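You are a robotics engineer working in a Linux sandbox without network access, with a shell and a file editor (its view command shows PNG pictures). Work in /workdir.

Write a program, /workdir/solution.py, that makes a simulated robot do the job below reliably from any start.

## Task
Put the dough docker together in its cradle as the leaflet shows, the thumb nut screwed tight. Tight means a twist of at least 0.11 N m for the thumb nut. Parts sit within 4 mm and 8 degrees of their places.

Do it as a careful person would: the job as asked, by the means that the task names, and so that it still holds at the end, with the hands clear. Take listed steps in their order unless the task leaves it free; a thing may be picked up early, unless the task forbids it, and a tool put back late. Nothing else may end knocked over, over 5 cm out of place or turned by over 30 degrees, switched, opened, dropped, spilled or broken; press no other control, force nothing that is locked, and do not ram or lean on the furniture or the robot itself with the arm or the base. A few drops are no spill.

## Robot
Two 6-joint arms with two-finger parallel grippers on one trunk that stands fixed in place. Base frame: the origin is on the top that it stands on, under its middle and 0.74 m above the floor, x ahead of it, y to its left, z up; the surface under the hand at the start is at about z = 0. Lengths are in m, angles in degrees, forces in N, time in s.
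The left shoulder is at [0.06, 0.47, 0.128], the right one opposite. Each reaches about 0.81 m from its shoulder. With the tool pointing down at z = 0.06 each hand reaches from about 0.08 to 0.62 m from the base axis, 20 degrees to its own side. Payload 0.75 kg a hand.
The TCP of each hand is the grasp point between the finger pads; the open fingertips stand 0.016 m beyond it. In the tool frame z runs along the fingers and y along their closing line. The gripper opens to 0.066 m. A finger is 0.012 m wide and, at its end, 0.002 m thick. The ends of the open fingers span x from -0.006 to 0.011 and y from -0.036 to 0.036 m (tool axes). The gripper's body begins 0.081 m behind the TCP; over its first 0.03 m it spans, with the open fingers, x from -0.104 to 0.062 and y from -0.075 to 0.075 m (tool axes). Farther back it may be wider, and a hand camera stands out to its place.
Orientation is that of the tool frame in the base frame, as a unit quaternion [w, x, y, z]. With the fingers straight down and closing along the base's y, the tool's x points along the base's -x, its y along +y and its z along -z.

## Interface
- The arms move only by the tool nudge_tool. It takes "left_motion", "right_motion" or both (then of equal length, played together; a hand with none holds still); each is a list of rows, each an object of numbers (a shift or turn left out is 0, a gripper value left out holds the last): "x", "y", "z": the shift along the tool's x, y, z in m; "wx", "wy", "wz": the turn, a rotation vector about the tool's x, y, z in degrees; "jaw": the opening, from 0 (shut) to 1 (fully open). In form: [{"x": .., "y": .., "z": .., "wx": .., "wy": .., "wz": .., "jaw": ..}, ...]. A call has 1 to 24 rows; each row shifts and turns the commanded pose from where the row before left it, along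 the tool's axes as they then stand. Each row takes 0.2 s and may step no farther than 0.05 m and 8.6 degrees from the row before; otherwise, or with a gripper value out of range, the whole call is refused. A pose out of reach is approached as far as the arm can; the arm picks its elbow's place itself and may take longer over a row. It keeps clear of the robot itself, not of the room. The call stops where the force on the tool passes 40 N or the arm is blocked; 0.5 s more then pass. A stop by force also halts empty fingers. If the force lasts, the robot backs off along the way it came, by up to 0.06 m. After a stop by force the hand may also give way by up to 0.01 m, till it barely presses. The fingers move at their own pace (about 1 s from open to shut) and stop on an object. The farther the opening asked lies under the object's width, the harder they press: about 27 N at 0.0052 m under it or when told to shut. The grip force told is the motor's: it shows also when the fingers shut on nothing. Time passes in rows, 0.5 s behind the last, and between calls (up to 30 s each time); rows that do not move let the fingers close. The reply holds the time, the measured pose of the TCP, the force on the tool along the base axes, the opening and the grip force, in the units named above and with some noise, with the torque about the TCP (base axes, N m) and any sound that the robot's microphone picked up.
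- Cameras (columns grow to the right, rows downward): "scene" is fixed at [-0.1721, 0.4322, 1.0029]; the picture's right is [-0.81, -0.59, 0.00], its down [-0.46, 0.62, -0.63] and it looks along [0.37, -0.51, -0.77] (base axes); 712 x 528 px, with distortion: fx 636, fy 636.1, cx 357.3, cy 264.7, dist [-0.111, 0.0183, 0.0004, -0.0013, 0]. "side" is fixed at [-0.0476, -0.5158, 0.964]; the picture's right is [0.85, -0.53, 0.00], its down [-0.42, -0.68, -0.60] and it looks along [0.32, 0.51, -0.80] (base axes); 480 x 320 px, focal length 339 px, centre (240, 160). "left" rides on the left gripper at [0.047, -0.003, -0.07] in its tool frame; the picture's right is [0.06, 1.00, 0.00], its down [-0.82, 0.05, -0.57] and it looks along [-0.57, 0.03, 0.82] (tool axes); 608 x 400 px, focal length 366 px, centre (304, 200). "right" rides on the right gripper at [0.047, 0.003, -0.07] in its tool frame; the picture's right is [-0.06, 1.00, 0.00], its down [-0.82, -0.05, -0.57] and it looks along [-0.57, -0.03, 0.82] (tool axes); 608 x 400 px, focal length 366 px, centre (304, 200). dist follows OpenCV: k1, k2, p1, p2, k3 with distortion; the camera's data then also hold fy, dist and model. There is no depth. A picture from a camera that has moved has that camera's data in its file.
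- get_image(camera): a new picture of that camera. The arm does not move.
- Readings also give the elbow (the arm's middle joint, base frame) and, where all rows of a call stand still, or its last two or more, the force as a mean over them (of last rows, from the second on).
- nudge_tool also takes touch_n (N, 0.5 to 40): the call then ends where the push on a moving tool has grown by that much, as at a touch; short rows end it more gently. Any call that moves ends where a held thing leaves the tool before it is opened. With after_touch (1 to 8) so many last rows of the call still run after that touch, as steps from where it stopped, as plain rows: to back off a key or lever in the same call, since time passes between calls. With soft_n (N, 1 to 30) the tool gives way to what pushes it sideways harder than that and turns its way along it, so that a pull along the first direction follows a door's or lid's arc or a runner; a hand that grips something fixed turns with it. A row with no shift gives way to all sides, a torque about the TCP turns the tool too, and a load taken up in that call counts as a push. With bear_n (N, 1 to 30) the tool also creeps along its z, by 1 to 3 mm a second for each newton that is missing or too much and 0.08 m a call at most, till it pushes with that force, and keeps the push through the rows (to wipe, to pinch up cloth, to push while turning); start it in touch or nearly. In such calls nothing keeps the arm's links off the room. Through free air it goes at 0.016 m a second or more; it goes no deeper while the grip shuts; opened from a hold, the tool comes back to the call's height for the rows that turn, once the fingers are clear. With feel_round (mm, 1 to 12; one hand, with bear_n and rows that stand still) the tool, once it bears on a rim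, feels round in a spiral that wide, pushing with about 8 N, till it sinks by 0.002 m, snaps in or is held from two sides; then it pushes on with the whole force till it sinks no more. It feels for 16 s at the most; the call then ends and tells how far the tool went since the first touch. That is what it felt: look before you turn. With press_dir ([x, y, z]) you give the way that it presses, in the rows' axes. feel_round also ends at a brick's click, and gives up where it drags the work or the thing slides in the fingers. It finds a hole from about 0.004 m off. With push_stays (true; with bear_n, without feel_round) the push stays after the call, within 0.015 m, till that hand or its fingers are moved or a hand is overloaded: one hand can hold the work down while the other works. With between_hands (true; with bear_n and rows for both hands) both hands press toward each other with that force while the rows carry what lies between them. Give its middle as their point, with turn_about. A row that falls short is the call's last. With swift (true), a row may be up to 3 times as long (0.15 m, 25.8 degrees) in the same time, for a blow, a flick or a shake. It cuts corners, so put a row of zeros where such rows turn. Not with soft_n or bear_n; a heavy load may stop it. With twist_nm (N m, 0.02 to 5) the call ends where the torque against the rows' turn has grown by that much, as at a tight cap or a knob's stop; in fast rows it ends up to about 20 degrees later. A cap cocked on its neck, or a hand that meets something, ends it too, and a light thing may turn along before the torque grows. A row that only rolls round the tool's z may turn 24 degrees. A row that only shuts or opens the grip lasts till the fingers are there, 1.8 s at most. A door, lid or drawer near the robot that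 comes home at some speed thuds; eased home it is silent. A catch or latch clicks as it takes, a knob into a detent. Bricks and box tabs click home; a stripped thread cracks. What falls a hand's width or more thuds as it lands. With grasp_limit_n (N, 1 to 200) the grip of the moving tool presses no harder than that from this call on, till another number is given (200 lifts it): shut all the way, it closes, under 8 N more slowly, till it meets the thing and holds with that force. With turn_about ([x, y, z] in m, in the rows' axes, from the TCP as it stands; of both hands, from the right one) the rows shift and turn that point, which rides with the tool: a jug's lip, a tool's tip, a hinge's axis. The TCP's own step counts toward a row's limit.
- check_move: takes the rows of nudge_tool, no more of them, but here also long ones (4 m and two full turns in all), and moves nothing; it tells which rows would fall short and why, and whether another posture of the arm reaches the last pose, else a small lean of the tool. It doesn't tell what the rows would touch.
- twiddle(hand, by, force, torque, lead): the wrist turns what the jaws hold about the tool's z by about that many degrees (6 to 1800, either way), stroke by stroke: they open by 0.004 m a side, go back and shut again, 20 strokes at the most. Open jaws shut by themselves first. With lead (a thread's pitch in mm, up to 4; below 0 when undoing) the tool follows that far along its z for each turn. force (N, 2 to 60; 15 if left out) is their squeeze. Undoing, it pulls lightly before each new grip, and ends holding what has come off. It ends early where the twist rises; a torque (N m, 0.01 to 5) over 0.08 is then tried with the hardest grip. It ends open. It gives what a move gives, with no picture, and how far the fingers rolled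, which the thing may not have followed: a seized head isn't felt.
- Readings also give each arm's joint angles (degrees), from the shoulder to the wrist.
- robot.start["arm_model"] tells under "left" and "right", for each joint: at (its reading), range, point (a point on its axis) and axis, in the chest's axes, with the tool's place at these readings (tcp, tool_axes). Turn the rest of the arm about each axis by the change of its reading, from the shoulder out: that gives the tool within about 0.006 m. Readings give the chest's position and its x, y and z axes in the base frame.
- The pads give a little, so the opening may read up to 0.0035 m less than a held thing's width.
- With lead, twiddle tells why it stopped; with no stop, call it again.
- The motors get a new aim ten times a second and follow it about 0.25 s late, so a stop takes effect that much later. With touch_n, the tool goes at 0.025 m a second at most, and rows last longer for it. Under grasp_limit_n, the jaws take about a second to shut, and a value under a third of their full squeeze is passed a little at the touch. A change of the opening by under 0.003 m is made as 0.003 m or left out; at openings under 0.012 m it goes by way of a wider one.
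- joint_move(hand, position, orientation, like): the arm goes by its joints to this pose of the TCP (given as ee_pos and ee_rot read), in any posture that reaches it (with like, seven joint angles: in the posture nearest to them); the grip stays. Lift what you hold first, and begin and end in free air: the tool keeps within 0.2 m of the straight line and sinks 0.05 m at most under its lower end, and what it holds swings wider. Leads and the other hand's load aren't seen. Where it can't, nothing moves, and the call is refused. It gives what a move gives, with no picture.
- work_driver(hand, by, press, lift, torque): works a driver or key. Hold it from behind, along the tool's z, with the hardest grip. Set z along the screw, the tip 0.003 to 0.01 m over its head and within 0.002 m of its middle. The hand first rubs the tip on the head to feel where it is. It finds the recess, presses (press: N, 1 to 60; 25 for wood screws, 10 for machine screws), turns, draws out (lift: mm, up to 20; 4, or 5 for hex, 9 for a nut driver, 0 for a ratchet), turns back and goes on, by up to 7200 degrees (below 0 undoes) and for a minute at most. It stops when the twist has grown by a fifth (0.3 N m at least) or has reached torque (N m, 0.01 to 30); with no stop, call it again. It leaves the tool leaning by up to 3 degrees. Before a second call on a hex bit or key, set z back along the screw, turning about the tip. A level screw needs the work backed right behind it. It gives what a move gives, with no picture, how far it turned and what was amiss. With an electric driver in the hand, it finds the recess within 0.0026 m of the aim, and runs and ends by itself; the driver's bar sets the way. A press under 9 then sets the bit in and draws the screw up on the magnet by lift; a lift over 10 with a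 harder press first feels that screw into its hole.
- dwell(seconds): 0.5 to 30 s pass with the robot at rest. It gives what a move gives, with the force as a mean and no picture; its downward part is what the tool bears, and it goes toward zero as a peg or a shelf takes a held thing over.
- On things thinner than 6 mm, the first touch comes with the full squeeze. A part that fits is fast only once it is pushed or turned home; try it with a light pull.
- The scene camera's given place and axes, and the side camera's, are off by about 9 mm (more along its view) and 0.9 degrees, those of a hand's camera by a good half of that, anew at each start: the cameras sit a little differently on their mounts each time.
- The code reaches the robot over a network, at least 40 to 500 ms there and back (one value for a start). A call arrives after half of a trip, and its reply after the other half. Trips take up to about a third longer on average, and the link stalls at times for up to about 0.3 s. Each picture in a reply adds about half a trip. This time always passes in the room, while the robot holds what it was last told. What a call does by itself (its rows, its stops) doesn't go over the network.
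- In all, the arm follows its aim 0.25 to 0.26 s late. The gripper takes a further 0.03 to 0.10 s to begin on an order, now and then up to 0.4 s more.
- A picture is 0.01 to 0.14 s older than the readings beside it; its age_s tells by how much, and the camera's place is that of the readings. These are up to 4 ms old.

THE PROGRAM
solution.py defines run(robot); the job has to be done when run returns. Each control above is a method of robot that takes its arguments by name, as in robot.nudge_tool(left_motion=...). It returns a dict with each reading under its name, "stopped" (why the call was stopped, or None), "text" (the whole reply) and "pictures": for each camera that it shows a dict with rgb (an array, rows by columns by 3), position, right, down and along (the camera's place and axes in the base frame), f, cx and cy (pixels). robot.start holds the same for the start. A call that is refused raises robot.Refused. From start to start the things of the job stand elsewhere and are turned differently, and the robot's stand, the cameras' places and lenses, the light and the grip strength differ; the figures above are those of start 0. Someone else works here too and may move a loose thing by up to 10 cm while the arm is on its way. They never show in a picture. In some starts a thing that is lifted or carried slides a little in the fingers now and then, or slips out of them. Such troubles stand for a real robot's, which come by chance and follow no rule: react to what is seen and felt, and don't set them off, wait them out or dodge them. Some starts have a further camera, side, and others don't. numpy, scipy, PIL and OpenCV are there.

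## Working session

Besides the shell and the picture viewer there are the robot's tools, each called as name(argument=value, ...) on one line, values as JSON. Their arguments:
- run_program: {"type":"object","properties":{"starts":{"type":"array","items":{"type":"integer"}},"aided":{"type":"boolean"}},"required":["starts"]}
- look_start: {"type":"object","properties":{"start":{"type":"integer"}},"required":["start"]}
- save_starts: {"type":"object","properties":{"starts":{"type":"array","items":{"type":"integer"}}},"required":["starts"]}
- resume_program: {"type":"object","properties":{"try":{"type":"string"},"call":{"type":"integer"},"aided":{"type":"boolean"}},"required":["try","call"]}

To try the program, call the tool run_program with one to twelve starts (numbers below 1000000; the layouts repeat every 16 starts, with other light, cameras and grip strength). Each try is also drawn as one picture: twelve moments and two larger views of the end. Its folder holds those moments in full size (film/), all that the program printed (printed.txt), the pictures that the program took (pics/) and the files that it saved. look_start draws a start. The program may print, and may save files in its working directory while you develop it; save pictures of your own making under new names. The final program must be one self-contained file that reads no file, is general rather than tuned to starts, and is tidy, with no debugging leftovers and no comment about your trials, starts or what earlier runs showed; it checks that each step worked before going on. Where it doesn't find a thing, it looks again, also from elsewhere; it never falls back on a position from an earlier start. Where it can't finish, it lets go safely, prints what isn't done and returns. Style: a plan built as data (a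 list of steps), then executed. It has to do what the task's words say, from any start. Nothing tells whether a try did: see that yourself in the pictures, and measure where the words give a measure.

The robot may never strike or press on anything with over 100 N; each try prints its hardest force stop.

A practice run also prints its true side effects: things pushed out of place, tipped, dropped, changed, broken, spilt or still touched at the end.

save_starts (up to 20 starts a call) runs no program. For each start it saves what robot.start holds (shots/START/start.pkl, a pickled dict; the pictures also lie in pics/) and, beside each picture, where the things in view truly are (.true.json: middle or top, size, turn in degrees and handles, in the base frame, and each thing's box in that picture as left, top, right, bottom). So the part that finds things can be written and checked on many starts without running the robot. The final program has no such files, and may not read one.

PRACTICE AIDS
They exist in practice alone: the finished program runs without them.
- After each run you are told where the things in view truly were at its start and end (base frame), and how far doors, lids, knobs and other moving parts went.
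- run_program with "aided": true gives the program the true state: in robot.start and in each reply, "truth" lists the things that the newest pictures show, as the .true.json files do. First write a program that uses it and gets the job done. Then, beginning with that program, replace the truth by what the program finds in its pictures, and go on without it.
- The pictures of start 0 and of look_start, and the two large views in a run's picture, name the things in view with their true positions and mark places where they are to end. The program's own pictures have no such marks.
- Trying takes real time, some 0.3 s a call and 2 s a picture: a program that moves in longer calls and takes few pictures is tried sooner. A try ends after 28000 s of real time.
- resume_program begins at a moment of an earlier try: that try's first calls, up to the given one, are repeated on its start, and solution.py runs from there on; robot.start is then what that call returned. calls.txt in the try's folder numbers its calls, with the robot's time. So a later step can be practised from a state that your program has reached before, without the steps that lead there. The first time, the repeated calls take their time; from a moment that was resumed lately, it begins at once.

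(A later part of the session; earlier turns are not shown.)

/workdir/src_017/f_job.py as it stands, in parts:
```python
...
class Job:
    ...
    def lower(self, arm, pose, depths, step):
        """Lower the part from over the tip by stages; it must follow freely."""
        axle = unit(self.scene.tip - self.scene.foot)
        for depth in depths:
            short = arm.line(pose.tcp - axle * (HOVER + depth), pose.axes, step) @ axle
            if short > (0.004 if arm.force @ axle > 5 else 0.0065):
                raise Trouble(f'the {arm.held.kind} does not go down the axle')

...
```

run_program(starts=[1011,1020,1021,1022,1023,1024,1025,1026,1027,1043,1028,1029], aided=false)

```text
start 1011: the program ran to its end; ended at 1090 s after 634 calls; force stops 0; side effects: none; picture: runs/017_start1011/film.png
truly, at the start (base frame, m): end bush middle [0.141, -0.152, 0.005], turned 64.0 degrees; pin wheel middle [0.195, 0.102, 0.019], turned -39.0 degrees; wheel spacer middle [0.153, -0.071, 0.01], turned 89.0 degrees; pin wheel middle [0.305, 0.065, 0.019], turned -69.0 degrees; wheel spacer middle [0.281, -0.08, 0.019], turned 106.0 degrees; pin wheel middle [0.375, -0.041, 0.019], turned 126.0 degrees; wheel spacer middle [0.266, -0.214, 0.019], turned 172.0 degrees; pin wheel middle [0.203, -0.327, 0.019], turned 176.0 degrees; wheel spacer middle [0.478, -0.046, 0.005], turned 21.0 degrees; pin wheel middle [0.3, -0.324, 0.019], turned 151.0 degrees; wheel spacer middle [0.449, -0.339, 0.019], turned -48.0 degrees; pin wheel middle [0.389, -0.268, 0.019], turned 87.0 degrees; end bush middle [0.374, -0.184, 0.019], turned -49.0 degrees; thumb nut middle [0.465, -0.192, 0.014], turned 91.0 degrees; docker frame middle [0.331, -0.14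, 0.095], turned -90.0 degrees; docker board middle [0.305, -0.14, 0.054], turned -90.0 degrees
truly, at the end (base frame, m): end bush middle [0.235, -0.139, 0.038], turned -52.0 degrees; pin wheel middle [0.235, -0.139, 0.147], turned -90.0 degrees; wheel spacer middle [0.235, -0.139, 0.097], turned 145.0 degrees; pin wheel middle [0.235, -0.139, 0.127], turned -59.0 degrees; wheel spacer middle [0.235, -0.14, 0.058], turned -103.0 degrees; pin wheel middle [0.234, -0.139, 0.048], turned 120.0 degrees; wheel spacer middle [0.235, -0.139, 0.078], turned 170.0 degrees; pin wheel middle [0.235, -0.139, 0.068], turned -178.0 degrees; wheel spacer middle [0.235, -0.139, 0.117], turned 24.0 degrees; pin wheel middle [0.234, -0.139, 0.088], turned 151.0 degrees; wheel spacer middle [0.235, -0.139, 0.137], turned -9.0 degrees; pin wheel middle [0.235, -0.139, 0.107], turned 121.0 degrees; end bush middle [0.235, -0.139, 0.157], turned -64.0 degrees; thumb nut middle [0.235, -0.14, 0.173], turned -71.0 degrees; napkin middle [0.311, -0.608, 0.02], its own corners [[0.301, -0.514, 0.0], [0.172, -0.622, 0.023], [0.398, -0.751, 0.0], [0.419, -0.629, 0.005]], 40% lying open; docker frame middle [0.33, -0.14, 0.095], turned -90.0 degrees
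thread part 7, a spacer: the spacer is not where it was
thread part 12, a wheel: the fingers do not get down round the wheel
start the thumb nut: the nut is not where it was
The thumb nut stands a twist of 0.16 N m.
The dough docker is assembled.

start 1020: the program ran to its end; ended at 1263 s after 667 calls; force stops 0; side effects: none; picture: runs/017_start1020/film.png
truly, at the start (base frame, m): end bush middle [0.221, -0.243, 0.019], turned 85.0 degrees; pin wheel middle [0.295, -0.081, 0.019], turned 83.0 degrees; wheel spacer middle [0.164, -0.166, 0.005], turned -113.0 degrees; pin wheel middle [0.358, 0.011, 0.019], turned 135.0 degrees; wheel spacer middle [0.282, -0.183, 0.019], turned -62.0 degrees; pin wheel middle [0.481, 0.083, 0.019], turned 36.0 degrees; wheel spacer middle [0.244, 0.138, 0.019], turned -68.0 degrees; pin wheel middle [0.226, -0.379, 0.019], turned 24.0 degrees; wheel spacer middle [0.438, -0.006, 0.019], turned -96.0 degrees; pin wheel middle [0.355, -0.345, 0.019], turned -27.0 degrees; wheel spacer middle [0.477, -0.014, 0.019], turned -69.0 degrees; pin wheel middle [0.479, -0.332, 0.019], turned 116.0 degrees; end bush middle [0.473, -0.09, 0.019], turned -8.0 degrees; thumb nut middle [0.479, -0.223, 0.023], turned 12.0 degrees; docker frame middle [0.381, -0.14, 0.095], turned -90.0 degrees; docker board middle [0.355, -0.14, 0.054], turned -90.0 degrees
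truly, at the end (base frame, m): end bush middle [0.286, -0.139, 0.038], turned 97.0 degrees; pin wheel middle [0.285, -0.139, 0.048], turned 2.0 degrees; wheel spacer middle [0.286, -0.139, 0.078], turned -120.0 degrees; pin wheel middle [0.286, -0.139, 0.068], turned 121.0 degrees; wheel spacer middle [0.285, -0.139, 0.058], turned 18.0 degrees; pin wheel middle [0.286, -0.139, 0.147], turned 1.0 degrees; wheel spacer middle [0.286, -0.139, 0.137], turned -80.0 degrees; pin wheel middle [0.286, -0.139, 0.107], turned 30.0 degrees; wheel spacer middle [0.286, -0.139, 0.097], turned -80.0 degrees; pin wheel middle [0.286, -0.139, 0.088], turned 1.0 degrees; pin wheel middle [0.286, -0.139, 0.127], turned 151.0 degrees; end bush middle [0.286, -0.139, 0.157], turned 147.0 degrees; thumb nut middle [0.286, -0.139, 0.173], turned 146.0 degrees; napkin middle [0.361, -0.608, 0.02], its own corners [[0.351, -0.514, 0.0], [0.222, -0.622, 0.023], [0.448, -0.751, 0.0], [0.469, -0.629, 0.005]], 40% lying open; docker frame middle [0.381, -0.14, 0.095], turned -90.0 degrees; docker board middle [0.355, -0.14, 0.054], turned -90.0 degrees
The thumb nut stands a twist of 0.16 N m.
The dough docker is assembled.

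start 1021: the program ran to its end; ended at 1642 s after 860 calls; force stops 0; side effects: none; picture: runs/017_start1021/film.png
truly, at the start (base frame, m): end bush middle [0.218, 0.084, 0.019], turned -97.0 degrees; pin wheel middle [0.225, 0.174, 0.019], turned -137.0 degrees; wheel spacer middle [0.218, -0.135, 0.019], turned -50.0 degrees; pin wheel middle [0.355, 0.165, 0.019], turned -69.0 degrees; wheel spacer middle [0.312, 0.058, 0.019], turned -170.0 degrees; pin wheel middle [0.448, 0.144, 0.019], turned 41.0 degrees; wheel spacer middle [0.286, 0.237, 0.019], turned 5.0 degrees; pin wheel middle [0.199, -0.207, 0.014], turned -148.0 degrees; wheel spacer middle [0.443, -0.08, 0.019], turned 171.0 degrees; pin wheel middle [0.37, -0.214, 0.019], turned 173.0 degrees; wheel spacer middle [0.482, 0.007, 0.019], turned -123.0 degrees; pin wheel middle [0.462, -0.264, 0.019], turned -149.0 degrees; end bush middle [0.365, 0.018, 0.019], turned 78.0 degrees; thumb nut middle [0.397, 0.062, 0.023], turned -175.0 degrees; docker frame middle [0.381, -0.04, 0.095], turned -90.0 degrees; docker board middle [0.355, -0.04, 0.054], turned -90.0 degrees
truly, at the end (base frame, m): end bush middle [0.285, -0.038, 0.157], turned -109.0 degrees; pin wheel middle [0.284, -0.039, 0.088], turned 150.0 degrees; wheel spacer middle [0.285, -0.038, 0.117], turned 8.0 degrees; pin wheel middle [0.284, -0.039, 0.068], turned -150.0 degrees; wheel spacer middle [0.284, -0.039, 0.058], turned -139.0 degrees; pin wheel middle [0.285, -0.038, 0.107], turned -32.0 degrees; wheel spacer middle [0.285, -0.039, 0.097], turned -43.0 degrees; pin wheel middle [0.285, -0.039, 0.048], turned 90.0 degrees; wheel spacer middle [0.284, -0.039, 0.078], turned 107.0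 degrees; pin wheel middle [0.285, -0.038, 0.147], turned 178.0 degrees; wheel spacer middle [0.285, -0.038, 0.137], turned -119.0 degrees; pin wheel middle [0.285, -0.038, 0.127], turned -96.0 degrees; end bush middle [0.284, -0.039, 0.038], turned -160.0 degrees; thumb nut middle [0.285, -0.038, 0.173], turned -71.0 degrees; napkin middle [0.361, -0.508, 0.02], its own corners [[0.351, -0.414, 0.0], [0.222, -0.522, 0.023], [0.448, -0.651, 0.0], [0.469, -0.529, 0.005]], 40% lying open
thread part 3, a spacer: the fingers do not get down round the spacer
thread part 4, a wheel: the right arm stopped: stopped in row 5 (right hand): the held thing left the tool; the commanded pose is now the measured one
thread part 5, a spacer: the right arm stopped: stopped in row 5 (right hand): the held thing left the tool; the commanded pose is now the measured one
thread part 7, a spacer: the spacer is not where it was
thread part 11, a spacer: the spacer does not go down the axle
The thumb nut stands a twist of 0.17 N m.
The dough docker is assembled.

start 1022: the program ran to its end; ended at 1290 s after 710 calls; force stops 0; side effects: none; picture: runs/017_start1022/film.png
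truly, at the start (base frame, m): end bush middle [0.193, -0.137, 0.005], turned -44.0 degrees; pin wheel middle [0.222, 0.175, 0.019], turned -42.0 degrees; wheel spacer middle [0.196, 0.025, 0.005], turned -9.0 degrees; pin wheel middle [0.355, 0.115, 0.019], turned -69.0 degrees; wheel spacer middle [0.286, -0.16, 0.019], turned 18.0 degrees; pin wheel middle [0.49, 0.121, 0.019], turned -157.0 degrees; wheel spacer middle [0.333, 0.011, 0.019], turned 75.0 degrees; pin wheel middle [0.211, -0.349, 0.019], turned 26.0 degrees; wheel spacer middle [0.367, -0.039, 0.019], turned 12.0 degrees; pin wheel middle [0.355, -0.295, 0.019], turned -27.0 degrees; wheel spacer middle [0.436, -0.151, 0.019], turned 15.0 degrees; pin wheel middle [0.372, -0.2, 0.019], turned -60.0 degrees; end bush middle [0.499, 0.024, 0.019], turned 60.0 degrees; thumb nut middle [0.473, -0.219, 0.023], turned 32.0 degrees; docker frame middle [0.381, -0.09, 0.095], turned -90.0 degrees; docker board middle [0.355, -0.09, 0.054], turned -90.0 degrees
truly, at the end (base frame, m): end bush middle [0.285, -0.089, 0.157], turned -53.0 degrees; pin wheel middle [0.285, -0.089, 0.127], turned -29.0 degrees; wheel spacer middle [0.285, -0.089, 0.117], turned 52.0 degrees; pin wheel middle [0.285, -0.089, 0.068], turned -149.0 degrees; wheel spacer middle [0.285, -0.089, 0.058], turned 23.0 degrees; pin wheel middle [0.285, -0.089, 0.147], turned -147.0 degrees; wheel spacer middle [0.285, -0.089, 0.097], turned 78.0 degrees; pin wheel middle [0.285, -0.089, 0.107], turned 61.0 degrees; wheel spacer middle [0.285, -0.089, 0.078], turned 158.0 degrees; pin wheel middle [0.285, -0.089, 0.088], turned -29.0 degrees; wheel spacer middle [0.285, -0.089, 0.137], turned -10.0 degrees; pin wheel middle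 [0.285, -0.089, 0.048], turned -60.0 degrees; end bush middle [0.285, -0.089, 0.038], turned 36.0 degrees; thumb nut middle [0.285, -0.089, 0.173], turned -151.0 degrees; napkin middle [0.361, -0.558, 0.02], its own corners [[0.351, -0.465, 0.0], [0.222, -0.572, 0.023], [0.447, -0.701, 0.0], [0.469, -0.579, 0.005]], 40% lying open; docker frame middle [0.381, -0.09, 0.095], turned -90.0 degrees
thread part 1, a bush: the right arm stopped: stopped in row 12 (right hand): the held thing left the tool; the commanded pose is now the measured one
The thumb nut stands a twist of 0.17 N m.
The dough docker is assembled.

start 1023: the program ran to its end; ended at 1751 s after 827 calls; force stops 0; side effects: none; picture: runs/017_start1023/film.png
truly, at the start (base frame, m): end bush middle [0.169, -0.024, 0.005], turned 132.0 degrees; pin wheel middle [0.305, 0.228, 0.019], turned 2.0 degrees; wheel spacer middle [0.245, -0.074, 0.019], turned 134.0 degrees; pin wheel middle [0.35, 0.094, 0.019], turned -19.0 degrees; wheel spacer middle [0.271, 0.044, 0.019], turned -163.0 degrees; pin wheel middle [0.456, 0.163, 0.019], turned 34.0 degrees; wheel spacer middle [0.201, 0.183, 0.011], turned 93.0 degrees; pin wheel middle [0.382, -0.342, 0.01], turned -42.0 degrees; wheel spacer middle [0.497, 0.052, 0.019], turned 32.0 degrees; pin wheel middle [0.368, -0.232, 0.019], turned 2.0 degrees; wheel spacer middle [0.444, 0.026, 0.019], turned -177.0 degrees; pin wheel middle [0.451, -0.128, 0.019], turned -150.0 degrees; end bush middle [0.445, 0.075, 0.019], turned -6.0 degrees; thumb nut middle [0.382, 0.003, 0.023], turned -19.0 degrees; docker frame middle [0.381, -0.04, 0.095], turned -90.0 degrees; docker board middle [0.355, -0.04, 0.054], turned -90.0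 degrees
truly, at the end (base frame, m): end bush middle [0.285, -0.039, 0.038], turned 110.0 degrees; pin wheel middle [0.285, -0.038, 0.127], turned -29.0 degrees; wheel spacer middle [0.285, -0.038, 0.097], turned 135.0 degrees; pin wheel middle [0.285, -0.039, 0.048], turned -63.0 degrees; wheel spacer middle [0.285, -0.039, 0.058], turned -173.0 degrees; pin wheel middle [0.285, -0.038, 0.107], turned 2.0 degrees; pin wheel middle [0.285, -0.038, 0.147], turned 122.0 degrees; wheel spacer middle [0.285, -0.038, 0.117], turned -16.0 degrees; pin wheel middle [0.285, -0.039, 0.088], turned 1.0 degrees; wheel spacer middle [0.285, -0.039, 0.078], turned 140.0 degrees; pin wheel middle [0.285, -0.039, 0.068], turned -179.0 degrees; end bush middle [0.285, -0.038, 0.157], turned -173.0 degrees; thumb nut middle [0.285, -0.038, 0.173], turned 108.0 degrees; napkin middle [0.361, -0.508, 0.02], its own corners [[0.351, -0.415, 0.0], [0.222, -0.522, 0.023], [0.447, -0.651, 0.0], [0.469, -0.529, 0.005]], 40% lying open
thread part 3, a spacer: the right arm stopped: stopped in row 5 (right hand): the held thing left the tool; the commanded pose is now the measured one
The thumb nut stands a twist of 0.17 N m.
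The dough docker is assembled.

start 1024: the program ran to its end; ended at 1167 s after 713 calls; force stops 0; side effects: none; picture: runs/017_start1024/film.png
truly, at the start (base frame, m): end bush middle [0.136, -0.032, 0.005], turned 54.0 degrees; pin wheel middle [0.156, 0.085, 0.017], turned 90.0 degrees; wheel spacer middle [0.132, -0.276, 0.005], turned -88.0 degrees; pin wheel middle [0.305, 0.065, 0.019], turned -69.0 degrees; wheel spacer middle [0.229, -0.062, 0.019], turned -172.0 degrees; pin wheel middle [0.444, 0.086, 0.019], turned -80.0 degrees; wheel spacer middle [0.216, -0.236, 0.019], turned -42.0 degrees; pin wheel middle [0.191, -0.341, 0.019], turned -128.0 degrees; wheel spacer middle [0.381, -0.294, 0.019], turned -92.0 degrees; pin wheel middle [0.318, -0.349, 0.019], turned -60.0 degrees; wheel spacer middle [0.438, -0.006, 0.019], turned -124.0 degrees; pin wheel middle [0.449, -0.327, 0.019], turned 86.0 degrees; end bush middle [0.365, -0.023, 0.019], turned 29.0 degrees; thumb nut middle [0.397, -0.214, 0.023], turned -86.0 degrees; docker frame middle [0.331, -0.14, 0.095], turned -90.0 degrees; docker board middle [0.305, -0.14, 0.054], turned -90.0 degrees
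truly, at the end (base frame, m): end bush middle [0.235, -0.139, 0.038], turned 84.0 degrees; pin wheel middle [0.235, -0.138, 0.107], turned -178.0 degrees; wheel spacer middle [0.235, -0.138, 0.137], turned -104.0 degrees; pin wheel middle [0.235, -0.139, 0.068], turned -89.0 degrees; wheel spacer middle [0.235, -0.139, 0.058], turned -164.0 degrees; pin wheel middle [0.235, -0.138, 0.147], turned -88.0 degrees; wheel spacer middle [0.235, -0.139, 0.078], turned -31.0 degrees; pin wheel middle [0.235, -0.139, 0.048], turned -115.0 degrees; wheel spacer middle [0.235, -0.138, 0.097], turned -61.0 degrees; pin wheel middle [0.235, -0.139, 0.088], turned -28.0 degrees; wheel spacer middle [0.235, -0.138, 0.117], turned 161.0 degrees; pin wheel middle [0.235, -0.138, 0.127], turned 152.0 degrees; end bush middle [0.235, -0.138, 0.157], turned 38.0 degrees; thumb nut middle [0.235, -0.138, 0.173], turned 46.0 degrees; napkin middle [0.311, -0.608, 0.02], its own corners [[0.301, -0.514, 0.0], [0.172, -0.622, 0.023], [0.398, -0.751, 0.0], [0.419, -0.629, 0.005]], 40% lying open; docker frame middle [0.331, -0.14, 0.095], turned -91.0 degrees
thread part 7, a spacer: the spacer is not where it was
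thread part 9, a spacer: the spacer does not go down the axle
thread part 9, a spacer: the spacer has turned in the fingers
thread part 11, a spacer: the spacer keeps sliding in the fingers
The thumb nut stands a twist of 0.16 N m.
The dough docker is assembled.

start 1025: the program ran to its end; ended at 1312 s after 753 calls; force stops 0; side effects: none; picture: runs/017_start1025/film.png
truly, at the start (base frame, m): end bush middle [0.212, 0.028, 0.019], turned 64.0 degrees; pin wheel middle [0.232, 0.219, 0.019], turned -107.0 degrees; wheel spacer middle [0.254, 0.12, 0.019], turned 39.0 degrees; pin wheel middle [0.355, 0.165, 0.019], turned -69.0 degrees; wheel spacer middle [0.463, -0.34, 0.005], turned -79.0 degrees; pin wheel middle [0.448, 0.153, 0.019], turned 46.0 degrees; wheel spacer middle [0.309, 0.239, 0.019], turned 123.0 degrees; pin wheel middle [0.23, -0.324, 0.018], turned 6.0 degrees; wheel spacer middle [0.485, -0.09, 0.019], turned 22.0 degrees; pin wheel middle [0.355, -0.245, 0.019], turned -27.0 degrees; wheel spacer middle [0.361, 0.034, 0.019], turned 96.0 degrees; pin wheel middle [0.478, -0.231, 0.019], turned -85.0 degrees; end bush middle [0.455, -0.169, 0.019], turned -153.0 degrees; thumb nut middle [0.377, -0.143, 0.023], turned 118.0 degrees; docker frame middle [0.381, -0.04, 0.095], turned -90.0 degrees; docker board middle [0.355, -0.04, 0.054], turned -90.0 degrees
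truly, at the end (base frame, m): pin wheel middle [0.285, -0.04, 0.107], turned -117.0 degrees; wheel spacer middle [0.285, -0.04, 0.078], turned -2.0 degrees; pin wheel middle [0.285, -0.04, 0.048], turned -119.0 degrees; pin wheel middle [0.285, -0.04, 0.088], turned -28.0 degrees; wheel spacer middle [0.285, -0.039, 0.117], turned 49.0 degrees; pin wheel middle [0.285, -0.039, 0.147], turned -178.0 degrees; pin wheel middle [0.285, -0.04, 0.068], turned -28.0 degrees; pin wheel middle [0.285, -0.039, 0.127], turned -27.0 degrees; thumb nut middle [0.285, -0.038, 0.173], turned -68.0 degrees; napkin middle [0.361, -0.508, 0.02], its own corners [[0.351, -0.415, 0.0], [0.222, -0.522, 0.023], [0.447, -0.651, 0.0], [0.469, -0.529, 0.005]], 40% lying open
The thumb nut stands a twist of 0.37 N m.
The dough docker is assembled.

start 1026: the program ran to its end; ended at 3623 s after 1458 calls; force stops 0; side effects: none; picture: runs/017_start1026/film.png
truly, at the start (base frame, m): end bush middle [0.23, -0.094, 0.019], turned -16.0 degrees; pin wheel middle [0.226, 0.16, 0.019], turned -149.0 degrees; wheel spacer middle [0.162, -0.126, 0.005], turned 115.0 degrees; pin wheel middle [0.355, 0.115, 0.019], turned -69.0 degrees; wheel spacer middle [0.284, -0.203, 0.019], turned -140.0 degrees; pin wheel middle [0.374, 0.027, 0.019], turned -73.0 degrees; wheel spacer middle [0.303, 0.041, 0.019], turned -53.0 degrees; pin wheel middle [0.239, -0.393, 0.01], turned -65.0 degrees; wheel spacer middle [0.495, -0.235, 0.019], turned 78.0 degrees; pin wheel middle [0.443, -0.173, 0.019], turned -1.0 degrees; wheel spacer middle [0.531, -0.045, 0.005], turned -61.0 degrees; pin wheel middle [0.349, -0.251, 0.019], turned -155.0 degrees; end bush middle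 [0.339, -0.146, 0.019], turned 13.0 degrees; thumb nut middle [0.499, 0.027, 0.023], turned 151.0 degrees; docker frame middle [0.381, -0.09, 0.095], turned -90.0 degrees; docker board middle [0.355, -0.09, 0.054], turned -90.0 degrees
truly, at the end (base frame, m): end bush middle [0.284, -0.089, 0.038], turned -82.0 degrees; pin wheel middle [0.284, -0.089, 0.127], turned -118.0 degrees; wheel spacer middle [0.285, -0.089, 0.078], turned 99.0 degrees; pin wheel middle [0.285, -0.089, 0.107], turned -88.0 degrees; wheel spacer middle [0.285, -0.089, 0.058], turned -126.0 degrees; pin wheel middle [0.284, -0.09, 0.048], turned -90.0 degrees; wheel spacer middle [0.284, -0.089, 0.097], turned -57.0 degrees; pin wheel middle [0.284, -0.089, 0.147], turned 91.0 degrees; wheel spacer middle [0.285, -0.089, 0.117], turned 112.0 degrees; pin wheel middle [0.285, -0.089, 0.088], turned -29.0 degrees; wheel spacer middle [0.285, -0.089, 0.137], turned 171.0 degrees; pin wheel middle [0.285, -0.089, 0.068], turned -148.0 degrees; end bush middle [0.284, -0.09, 0.157], turned -43.0 degrees; thumb nut middle [0.285, -0.09, 0.173], turned -24.0 degrees; napkin middle [0.361, -0.558, 0.02], its own corners [[0.351, -0.464, 0.0], [0.222, -0.572, 0.023], [0.448, -0.701, 0.0], [0.469, -0.579, 0.005]], 40% lying open; docker frame middle [0.38, -0.09, 0.095], turned -90.0 degrees
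thread part 2, a wheel: the wheel does not go down the axle
thread part 11, a spacer: no spacer that can be grasped was found
thread part 12, a wheel: the wheel does not go down the axle
start the thumb nut: the nut is not where it was
The thumb nut stands a twist of 0.17 N m.
The dough docker is assembled.

start 1027: the program ran to its end; ended at 1247 s after 690 calls; force stops 0; side effects: none; picture: runs/017_start1027/film.png
truly, at the start (base frame, m): end bush middle [0.141, -0.152, 0.005], turned 64.0 degrees; pin wheel middle [0.195, 0.102, 0.019], turned -39.0 degrees; wheel spacer middle [0.153, -0.071, 0.01], turned 89.0 degrees; pin wheel middle [0.305, 0.065, 0.019], turned -69.0 degrees; wheel spacer middle [0.281, -0.08, 0.019], turned 106.0 degrees; pin wheel middle [0.375, -0.041, 0.019], turned 126.0 degrees; wheel spacer middle [0.266, -0.214, 0.019], turned 172.0 degrees; pin wheel middle [0.203, -0.327, 0.019], turned 176.0 degrees; wheel spacer middle [0.478, -0.046, 0.005], turned 21.0 degrees; pin wheel middle [0.3, -0.324, 0.019], turned 151.0 degrees; wheel spacer middle [0.449, -0.339, 0.019], turned -48.0 degrees; pin wheel middle [0.389, -0.268, 0.019], turned 87.0 degrees; end bush middle [0.374, -0.184, 0.019], turned -49.0 degrees; thumb nut middle [0.465, -0.192, 0.014], turned 91.0 degrees; docker frame middle [0.331, -0.14, 0.095], turned -90.0 degrees; docker board middle [0.305, -0.14, 0.054], turned -90.0 degrees
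truly, at the end (base frame, m): end bush middle [0.235, -0.139, 0.038], turned -52.0 degrees; pin wheel middle [0.235, -0.139, 0.147], turned -29.0 degrees; wheel spacer middle [0.235, -0.139, 0.097], turned 152.0 degrees; pin wheel middle [0.235, -0.139, 0.127], turned -59.0 degrees; wheel spacer middle [0.235, -0.139, 0.058], turned -102.0 degrees; pin wheel middle [0.235, -0.139, 0.048], turned 120.0 degrees; wheel spacer middle [0.235, -0.139, 0.078], turned 174.0 degrees; pin wheel middle [0.235, -0.139, 0.068], turned -178.0 degrees; wheel spacer middle [0.235, -0.139, 0.117], turned 27.0 degrees; pin wheel middle [0.235, -0.139, 0.088], turned 152.0 degrees; wheel spacer middle [0.235, -0.139, 0.137], turned -6.0 degrees; pin wheel middle [0.235, -0.139, 0.107], turned 122.0 degrees; end bush middle [0.235, -0.139, 0.157], turned -83.0 degrees; thumb nut middle [0.235, -0.139, 0.173], turned 11.0 degrees; napkin middle [0.311, -0.608, 0.02], its own corners [[0.301, -0.514, 0.0], [0.172, -0.622, 0.023], [0.398, -0.751, 0.0], [0.419, -0.629, 0.005]], 40% lying open; docker frame middle [0.33, -0.14, 0.095], turned -90.0 degrees
thread part 7, a spacer: the spacer is not where it was
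thread part 13, a bush: the right arm stopped: stopped in row 5 (right hand): the held thing left the tool; the commanded pose is now the measured one
thread part 13, a bush: the right arm stopped: stopped in row 6 (right hand): the held thing left the tool; the commanded pose is now the measured one
start the thumb nut: the nut is not where it was
start the thumb nut: the nut is not where it was
The thumb nut stands a twist of 0.16 N m.
The dough docker is assembled.

start 1043: the program ran to its end; ended at 1111 s after 633 calls; force stops 0; side effects: none; picture: runs/017_start1043/film.png
truly, at the start (base frame, m): end bush middle [0.141, -0.152, 0.005], turned 64.0 degrees; pin wheel middle [0.195, 0.102, 0.019], turned -39.0 degrees; wheel spacer middle [0.153, -0.071, 0.01], turned 89.0 degrees; pin wheel middle [0.305, 0.065, 0.019], turned -69.0 degrees; wheel spacer middle [0.281, -0.08, 0.019], turned 106.0 degrees; pin wheel middle [0.375, -0.041, 0.019], turned 126.0 degrees; wheel spacer middle [0.266, -0.214, 0.019], turned 172.0 degrees; pin wheel middle [0.203, -0.327, 0.019], turned 176.0 degrees; wheel spacer middle [0.478, -0.046, 0.005], turned 21.0 degrees; pin wheel middle [0.3, -0.324, 0.019], turned 151.0 degrees; wheel spacer middle [0.449, -0.339, 0.019], turned -48.0 degrees; pin wheel middle [0.389, -0.268, 0.019], turned 87.0 degrees; end bush middle [0.374, -0.184, 0.019], turned -49.0 degrees; thumb nut middle [0.465, -0.192, 0.014], turned 91.0 degrees; docker frame middle [0.331, -0.14, 0.095], turned -90.0 degrees; docker board middle [0.305, -0.14, 0.054], turned -90.0 degrees
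truly, at the end (base frame, m): end bush middle [0.234, -0.139, 0.038], turned -49.0 degrees; pin wheel middle [0.235, -0.139, 0.147], turned -30.0 degrees; wheel spacer middle [0.235, -0.139, 0.097], turned -33.0 degrees; pin wheel middle [0.235, -0.139, 0.107], turned -59.0 degrees; wheel spacer middle [0.234, -0.139, 0.058], turned -122.0 degrees; pin wheel middle [0.235, -0.139, 0.127], turned 151.0 degrees; wheel spacer middle [0.235, -0.139, 0.078], turned 170.0 degrees; pin wheel middle [0.235, -0.14, 0.048], turned 179.0 degrees; wheel spacer middle [0.235, -0.139, 0.117], turned 35.0 degrees; pin wheel middle [0.235, -0.139, 0.068], turned 149.0 degrees; wheel spacer middle [0.235, -0.139, 0.137], turned -10.0 degrees; pin wheel middle [0.235, -0.139, 0.088], turned 89.0 degrees; end bush middle [0.235, -0.139, 0.157], turned -65.0 degrees; thumb nut middle [0.235, -0.139, 0.173], turned -82.0 degrees; napkin middle [0.311, -0.608, 0.02], its own corners [[0.301, -0.514, 0.0], [0.172, -0.622, 0.023], [0.398, -0.751, 0.0], [0.419, -0.629, 0.005]], 40% lying open; docker frame middle [0.33, -0.14, 0.095], turned -90.0 degrees
thread part 2, a wheel: the wheel is not where it was
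thread part 7, a spacer: the spacer is not where it was
thread part 9, a spacer: the spacer is not where it was
start the thumb nut: the nut is not where it was
The thumb nut stands a twist of 0.16 N m.
The dough docker is assembled.

start 1028: the program ran to its end; ended at 1403 s after 751 calls; force stops 0; side effects: none; picture: runs/017_start1028/film.png
truly, at the start (base frame, m): end bush middle [0.22, -0.158, 0.019], turned 119.0 degrees; pin wheel middle [0.219, 0.158, 0.019], turned 17.0 degrees; wheel spacer middle [0.176, -0.037, 0.005], turned -176.0 degrees; pin wheel middle [0.355, 0.165, 0.019], turned -69.0 degrees; wheel spacer middle [0.433, -0.329, 0.011], turned -23.0 degrees; pin wheel middle [0.465, 0.122, 0.019], turned -56.0 degrees; wheel spacer middle [0.316, 0.008, 0.019], turned 136.0 degrees; pin wheel middle [0.344, -0.345, 0.009], turned 155.0 degrees; wheel spacer middle [0.458, -0.104, 0.019], turned -76.0 degrees; pin wheel middle [0.355, -0.245, 0.019], turned -27.0 degrees; wheel spacer middle [0.407, -0.146, 0.019], turned 11.0 degrees; pin wheel middle [0.451, -0.209, 0.019], turned -177.0 degrees; end bush middle [0.481, 0.047, 0.019], turned 75.0 degrees; thumb nut middle [0.379, -0.099, 0.023], turned -139.0 degrees; docker frame middle [0.381, -0.04, 0.095], turned -90.0 degrees; docker board middle [0.355, -0.04, 0.054], turned -90.0 degrees
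truly, at the end (base frame, m): end bush middle [0.285, -0.04, 0.038], turned 123.0 degrees; pin wheel middle [0.285, -0.04, 0.048], turned -26.0 degrees; wheel spacer middle [0.285, -0.039, 0.078], turned 169.0 degrees; pin wheel middle [0.286, -0.04, 0.088], turned -119.0 degrees; pin wheel middle [0.285, -0.04, 0.127], turned -122.0 degrees; wheel spacer middle [0.286, -0.039, 0.058], turned -83.0 degrees; pin wheel middle [0.285, -0.04, 0.147], turned 149.0 degrees; pin wheel middle [0.285, -0.039, 0.068], turned -30.0 degrees; wheel spacer middle [0.285, -0.04, 0.097], turned 27.0 degrees; pin wheel middle [0.285, -0.039, 0.107], turned -122.0 degrees; end bush middle [0.285, -0.04, 0.157], turned 23.0 degrees; thumb nut middle [0.286, -0.039, 0.173], turned -44.0 degrees; napkin middle [0.361, -0.508, 0.02], its own corners [[0.351, -0.415, 0.0], [0.222, -0.522, 0.023], [0.447, -0.651, 0.0], [0.469, -0.529, 0.005]], 40% lying open
thread part 11, a spacer: the spacer is not where it was
The thumb nut stands a twist of 0.17 N m.
The dough docker is assembled.

start 1029: the program ran to its end; ended at 1228 s after 688 calls; force stops 0; side effects: none; picture: runs/017_start1029/film.png
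truly, at the start (base frame, m): end bush middle [0.254, -0.091, 0.019], turned -173.0 degrees; pin wheel middle [0.19, 0.15, 0.011], turned -132.0 degrees; wheel spacer middle [0.214, -0.069, 0.019], turned -174.0 degrees; pin wheel middle [0.4, 0.072, 0.019], turned -90.0 degrees; wheel spacer middle [0.296, 0.017, 0.019], turned 11.0 degrees; pin wheel middle [0.495, 0.138, 0.019], turned 167.0 degrees; wheel spacer middle [0.296, 0.06, 0.019], turned 94.0 degrees; pin wheel middle [0.341, -0.337, 0.012], turned 136.0 degrees; wheel spacer middle [0.339, -0.163, 0.019], turned -132.0 degrees; pin wheel middle [0.355, -0.245, 0.019], turned -27.0 degrees; wheel spacer middle [0.381, -0.093, 0.019], turned -6.0 degrees; pin wheel middle [0.469, -0.223, 0.019], turned 103.0 degrees; end bush middle [0.453, 0.002, 0.019], turned 68.0 degrees; thumb nut middle [0.492, -0.113, 0.023], turned 103.0 degrees; docker frame middle [0.381, -0.04, 0.095], turned -90.0 degrees; docker board middle [0.355, -0.04, 0.054], turned -90.0 degrees
truly, at the end (base frame, m): end bush middle [0.285, -0.039, 0.038], turned -56.0 degrees; pin wheel middle [0.285, -0.039, 0.068], turned -61.0 degrees; wheel spacer middle [0.285, -0.039, 0.078], turned -175.0 degrees; pin wheel middle [0.285, -0.039, 0.048], turned -151.0 degrees; wheel spacer middle [0.284, -0.039, 0.058], turned 19.0 degrees; pin wheel middle [0.285, -0.039, 0.127], turned 119.0 degrees; wheel spacer middle [0.285, -0.039, 0.097], turned 101.0 degrees; pin wheel middle [0.284, -0.039, 0.147], turned -61.0 degrees; wheel spacer middle [0.285, -0.039, 0.137], turned -121.0 degrees; pin wheel middle [0.285, -0.039, 0.088], turned -30.0 degrees; wheel spacer middle [0.285, -0.039, 0.117], turned -38.0 degrees; pin wheel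 middle [0.284, -0.039, 0.107], turned 149.0 degrees; end bush middle [0.284, -0.039, 0.157], turned 35.0 degrees; thumb nut middle [0.285, -0.039, 0.173], turned -137.0 degrees; napkin middle [0.361, -0.508, 0.02], its own corners [[0.351, -0.414, 0.0], [0.222, -0.522, 0.023], [0.448, -0.651, 0.0], [0.469, -0.529, 0.005]], 40% lying open
The thumb nut stands a twist of 0.18 N m.
The dough docker is assembled.
```

```bash
cd /workdir && cmp solution.py clean_017.py && echo same; ls runs/017_start1025 runs/017_start1025/film; for s in 1023 1025 1028; do echo $s; cat runs/017_start$s/printed.txt; done; tail -60 runs/017_start1025/calls.txt | tr '\n' ';' | cut -c1-2500
```

```text
same
runs/017_start1025:
calls.txt
film
film.png
pics
printed.txt
solution.py

runs/017_start1025/film:
00_0s.png
01_42s.png
02_104s.png
03_147s.png
04_214s.png
05_299s.png
06_469s.png
07_646s.png
08_797s.png
09_933s.png
10_1149s.png
11_1312s.png
1023
thread part 3, a spacer: the right arm stopped: stopped in row 5 (right hand): the held thing left the tool; the commanded pose is now the measured one
The thumb nut stands a twist of 0.17 N m.
The dough docker is assembled.
1025
The thumb nut stands a twist of 0.37 N m.
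The dough docker is assembled.
1028
thread part 11, a spacer: the spacer is not where it was
The thumb nut stands a twist of 0.17 N m.
The dough docker is assembled.
694 1224.3 s nudge_tool;695 1225.2 s nudge_tool;696 1226.0 s nudge_tool;697 1226.8 s nudge_tool;698 1227.6 s nudge_tool;699 1229.0 s nudge_tool;700 1229.8 s nudge_tool;701 1230.7 s nudge_tool;702 1231.5 s nudge_tool;703 1232.3 s nudge_tool;704 1233.7 s nudge_tool;705 1234.6 s nudge_tool;706 1235.4 s nudge_tool;707 1236.2 s nudge_tool;708 1237.0 s nudge_tool;709 1238.4 s nudge_tool;710 1239.3 s nudge_tool;711 1240.1 s nudge_tool;712 1240.9 s nudge_tool;713 1241.7 s nudge_tool;714 1242.7 s nudge_tool;715 1244.4 s nudge_tool;716 1245.4 s nudge_tool;717 1247.8 s nudge_tool;718 1247.9 s get_image;719 1249.5 s nudge_tool;720 1249.6 s get_image;721 1250.7 s nudge_tool;722 1256.3 s nudge_tool;723 1257.9 s nudge_tool;724 1258.0 s get_image;725 1259.8 s nudge_tool;726 1261.1 s nudge_tool;727 1262.3 s nudge_tool;728 1263.3 s nudge_tool;729 1264.7 s nudge_tool;730 1265.8 s nudge_tool;731 1267.4 s nudge_tool;732 1268.8 s nudge_tool;733 1274.3 s nudge_tool;734 1275.9 s nudge_tool;735 1276.0 s get_image;736 1277.3 s nudge_tool;737 1282.8 s nudge_tool;738 1284.4 s nudge_tool;739 1284.5 s get_image;740 1286.2 s nudge_tool;741 1287.4 s nudge_tool;742 1288.6 s nudge_tool;743 1290.1 s nudge_tool;744 1291.5 s nudge_tool;745 1293.2 s nudge_tool;746 1294.4 s nudge_tool;747 1299.9 s nudge_tool;748 1301.9 s nudge_tool;749 1302.0 s get_image;750 1307.6 s nudge_tool;751 1309.6 s nudge_tool;752 1311.0 s nudge_tool;753 1312.5 s nudge_tool;
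```

View /workdir/runs/017_start1025/film.png

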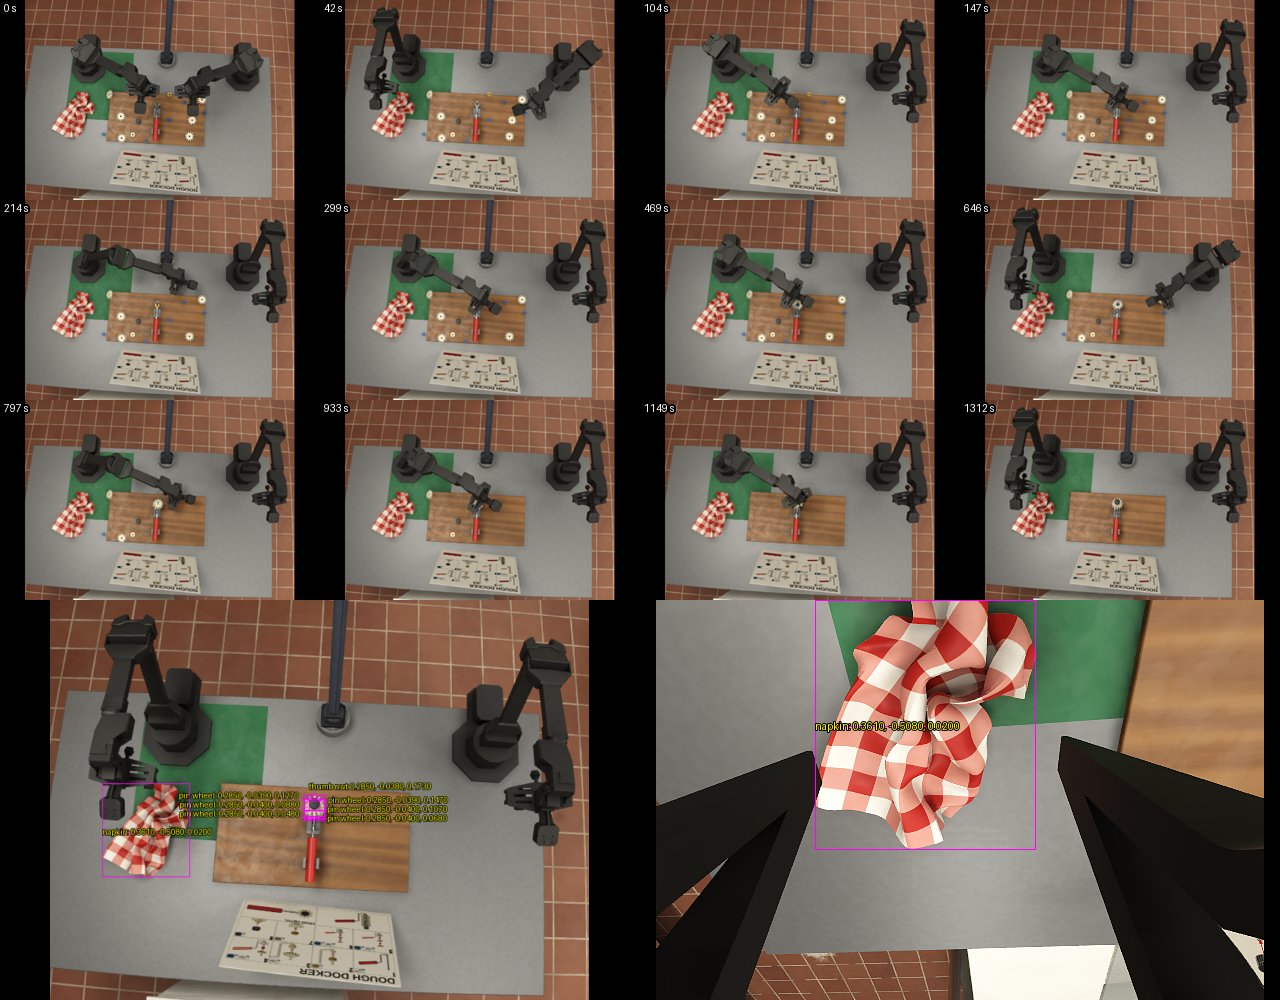

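```bash
cd /workdir && cat > t58.py <<'EOF'
import glob,cv2,numpy as np,re,sys
rows=[]
for s in (1023,1025,1028):
    P=sorted(glob.glob('runs/017_start%d/pics/*_*.png'%s),key=lambda p:int(re.findall(r'(\d+)_\w+\.png',p)[-1]))
    P=[p for p in P if 'right' in p or 'left' in p]
    ims=[]
    for p in (P[-16],P[-15],P[-1]):
        im=cv2.imread(p); cv2.putText(im,'%d %s'%(s,p.split('/')[-1]),(5,20),0,0.6,(0,255,255),2); ims.append(cv2.resize(im,None,fx=0.75,fy=0.75,interpolation=cv2.INTER_AREA))
    rows.append(np.hstack(ims))
cv2.imwrite('v/m.png',np.vstack(rows))
for d in sorted(glob.glob('runs/017_*')):
    L=[l.split() for l in open(d+'/calls.txt')]; L=[(int(l[0]),float(l[1]),l[3]) for l in L if len(l)>3 and l[0].isdigit()]
    s=''.join('P' if n=='get_image' else 'J' if n=='joint_move' else str(min(9,int(round(t-L[i-1][1])))) for i,(c,t,n) in enumerate(L))
    print(d[-4:],s[-150:])
EOF
python t58.py
```

```text
1011 211P21111212P45P22P262P3P2111212P65P2212P263P2P2111212P4P3P3P21P211611152P2P162P21112813P111713P111813P1111813P111913P111813P115J21111111111212P2P6121
1020 1212P262P2P211221212P62P3P4P2211P22221212P25P3P2121112P63P4P4P211P212612162P2P162P212814P211714P21212813P211713P212714P21713P2124J21111211111212P2P622
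1021 26263P2P22112P6P2212P26265P2P22112P63P3P4P2111P211812162P2P262P2112913P211813P211112913P21813P21813P211814P211125J21111211111212P2P262P2111212162P6222
1022 2P65P2212P23P2P22112P62P4P4P211111P21221212P24P2P2222P64P5P4P21P211712162P2P162P2112613P111813P1111813P111713P1112613P111813P114J21111211111212P2P6222
1023 4P2222P22221213P66263P4P322212P5P3212P26266P3P212P63P4P5P2222P212812162P2P262P22222813P2222824P2222614P2222724P222714P212614P224J21111211112223P2P6222
1024 P122111212P261P2P221112P4P3P3P2111P12111212P14P2P21212P63P4P3P21P211611152P1P162P212813P11813P11713P11813P111713P111713P115J1111111111111111212P1P5111
1025 P64P4P3P21P2116111162P2P152P211112613P111111613P1111713P111713P111513P111111713P1114J11111111111111111111111111212P2P162P2111112162P162P211212162P6212
1026 1P22111212P25163P3P2P211212P3P2212P26364P2P11111211112P63P4P4P21111P2117111162P2P162P212613P11713P111713P1111613P11713P11613P114J11111111111212P2P6111
1027 1111P22221212P46P83P262P262P3P3212P65P3212P261P2P2212P64P3P3P21P221612162P2P262P2112813P111813P111913P111913P1111913P1111813P115J11111111111212P2P6112
1028 65P2P21211112P4P4P4P211P22221212P24P2P2121112P62P5P4P21111P221912162P2P262P212713P1112814P2111613P211813P111713P211613P2125J2111121111211111213P2P6222
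1029 P2212P26265P3P211212P4P4P4P211P22122213P25P2P2121112P63P5P4P211P221612162P2P162P211613P11111613P1111613P111613P111613P11613P1114J11111111111213P2P6212
1043 P4P3P3P21P22211212P34P74P3P21211112P65P2212P363P2P212112P4P3P3P2111P211712162P2P162P2112813P1111814P111713P1111613P112513P11713P11114J111111212P2P6121
```

View /workdir/v/m.png

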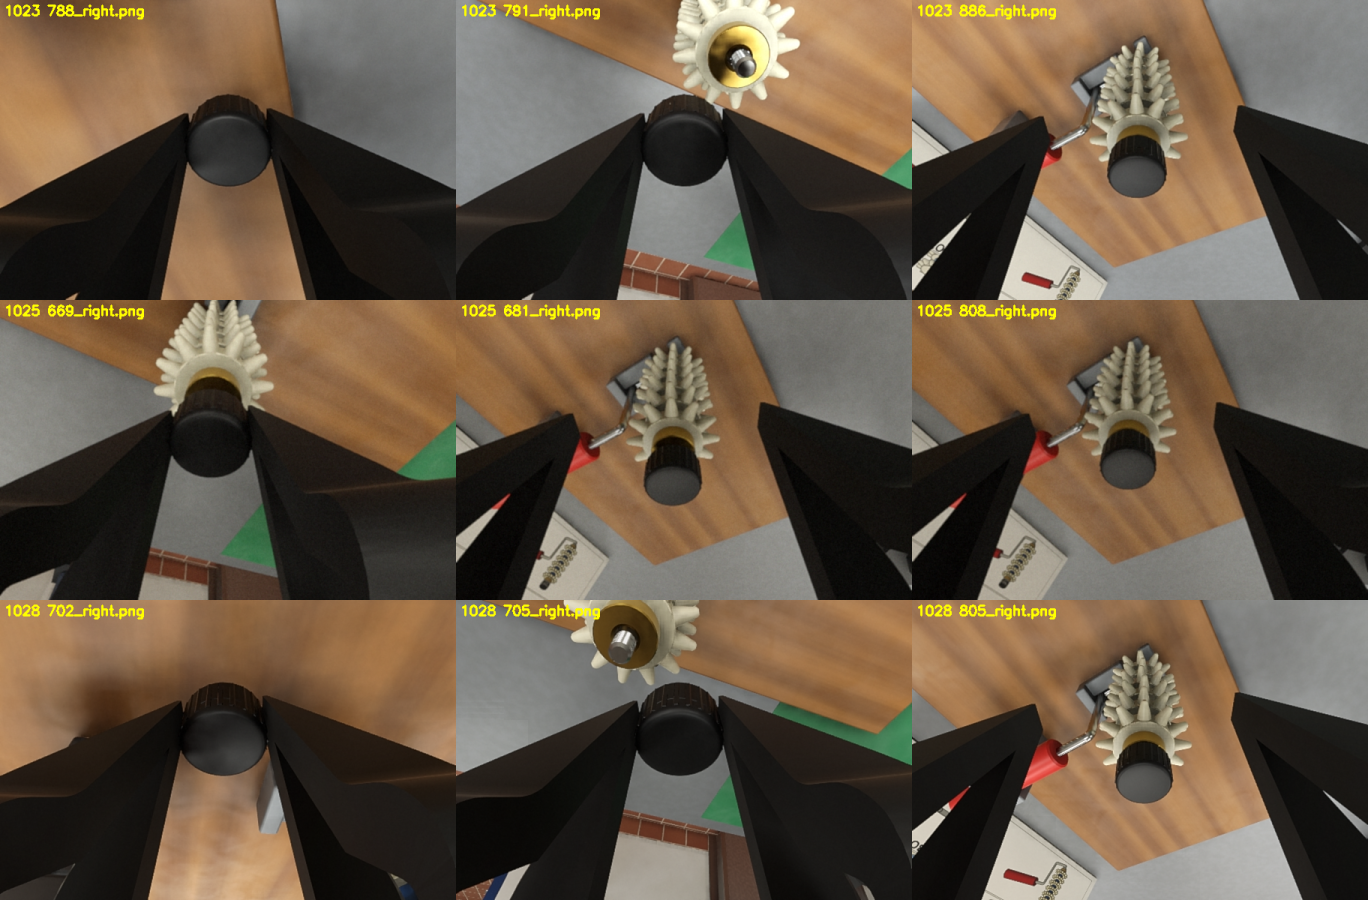

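```bash
cd /workdir && grep -n joint_move runs/017_start1025/calls.txt | tail -2; sed -n 685,696p runs/017_start1025/calls.txt
cat > solution.py <<'EOF'
import numpy as np
from scipy.spatial.transform import Rotation
def show(tag, r):
    w,x,y,z=r['right_ee_rot']; A=Rotation.from_quat([x,y,z,w]).as_matrix()
    print(tag,'twist %.3f'%(-np.dot(r['right_wrist_torque'],A[:,2])),'roll %.1f'%r['right_joint angles'][-1],'w %.4f'%r['right_grip_width'],'grip',r['right_gripper_force'],'F',r['right_wrist_force'],'p',r['right_ee_pos'],r.get('stopped'),[l for l in r.get('text','').splitlines() if 'sound' in l.lower() or 'heard' in l.lower()])
def run(robot):
    show('start',robot.start)
    for i in range(6):
        show('roll',robot.nudge_tool(right_motion=[{'wz':1.0}]*4))
        for j in range(4):
            r=robot.nudge_tool(right_motion=[{'x':0.0}])
            if j in (0,3): show('  still',r)
        if i==4: robot.get_image(camera='right')
EOF
```

```text
4:4 9.3 s joint_move
688:688 1218.2 s joint_move
685 1212.1 s nudge_tool
686 1213.3 s nudge_tool
687 1217.4 s nudge_tool
688 1218.2 s joint_move
689 1219.6 s nudge_tool
690 1220.5 s nudge_tool
691 1221.3 s nudge_tool
692 1222.1 s nudge_tool
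693 1222.9 s nudge_tool
694 1224.3 s nudge_tool
695 1225.2 s nudge_tool
696 1226.0 s nudge_tool
```

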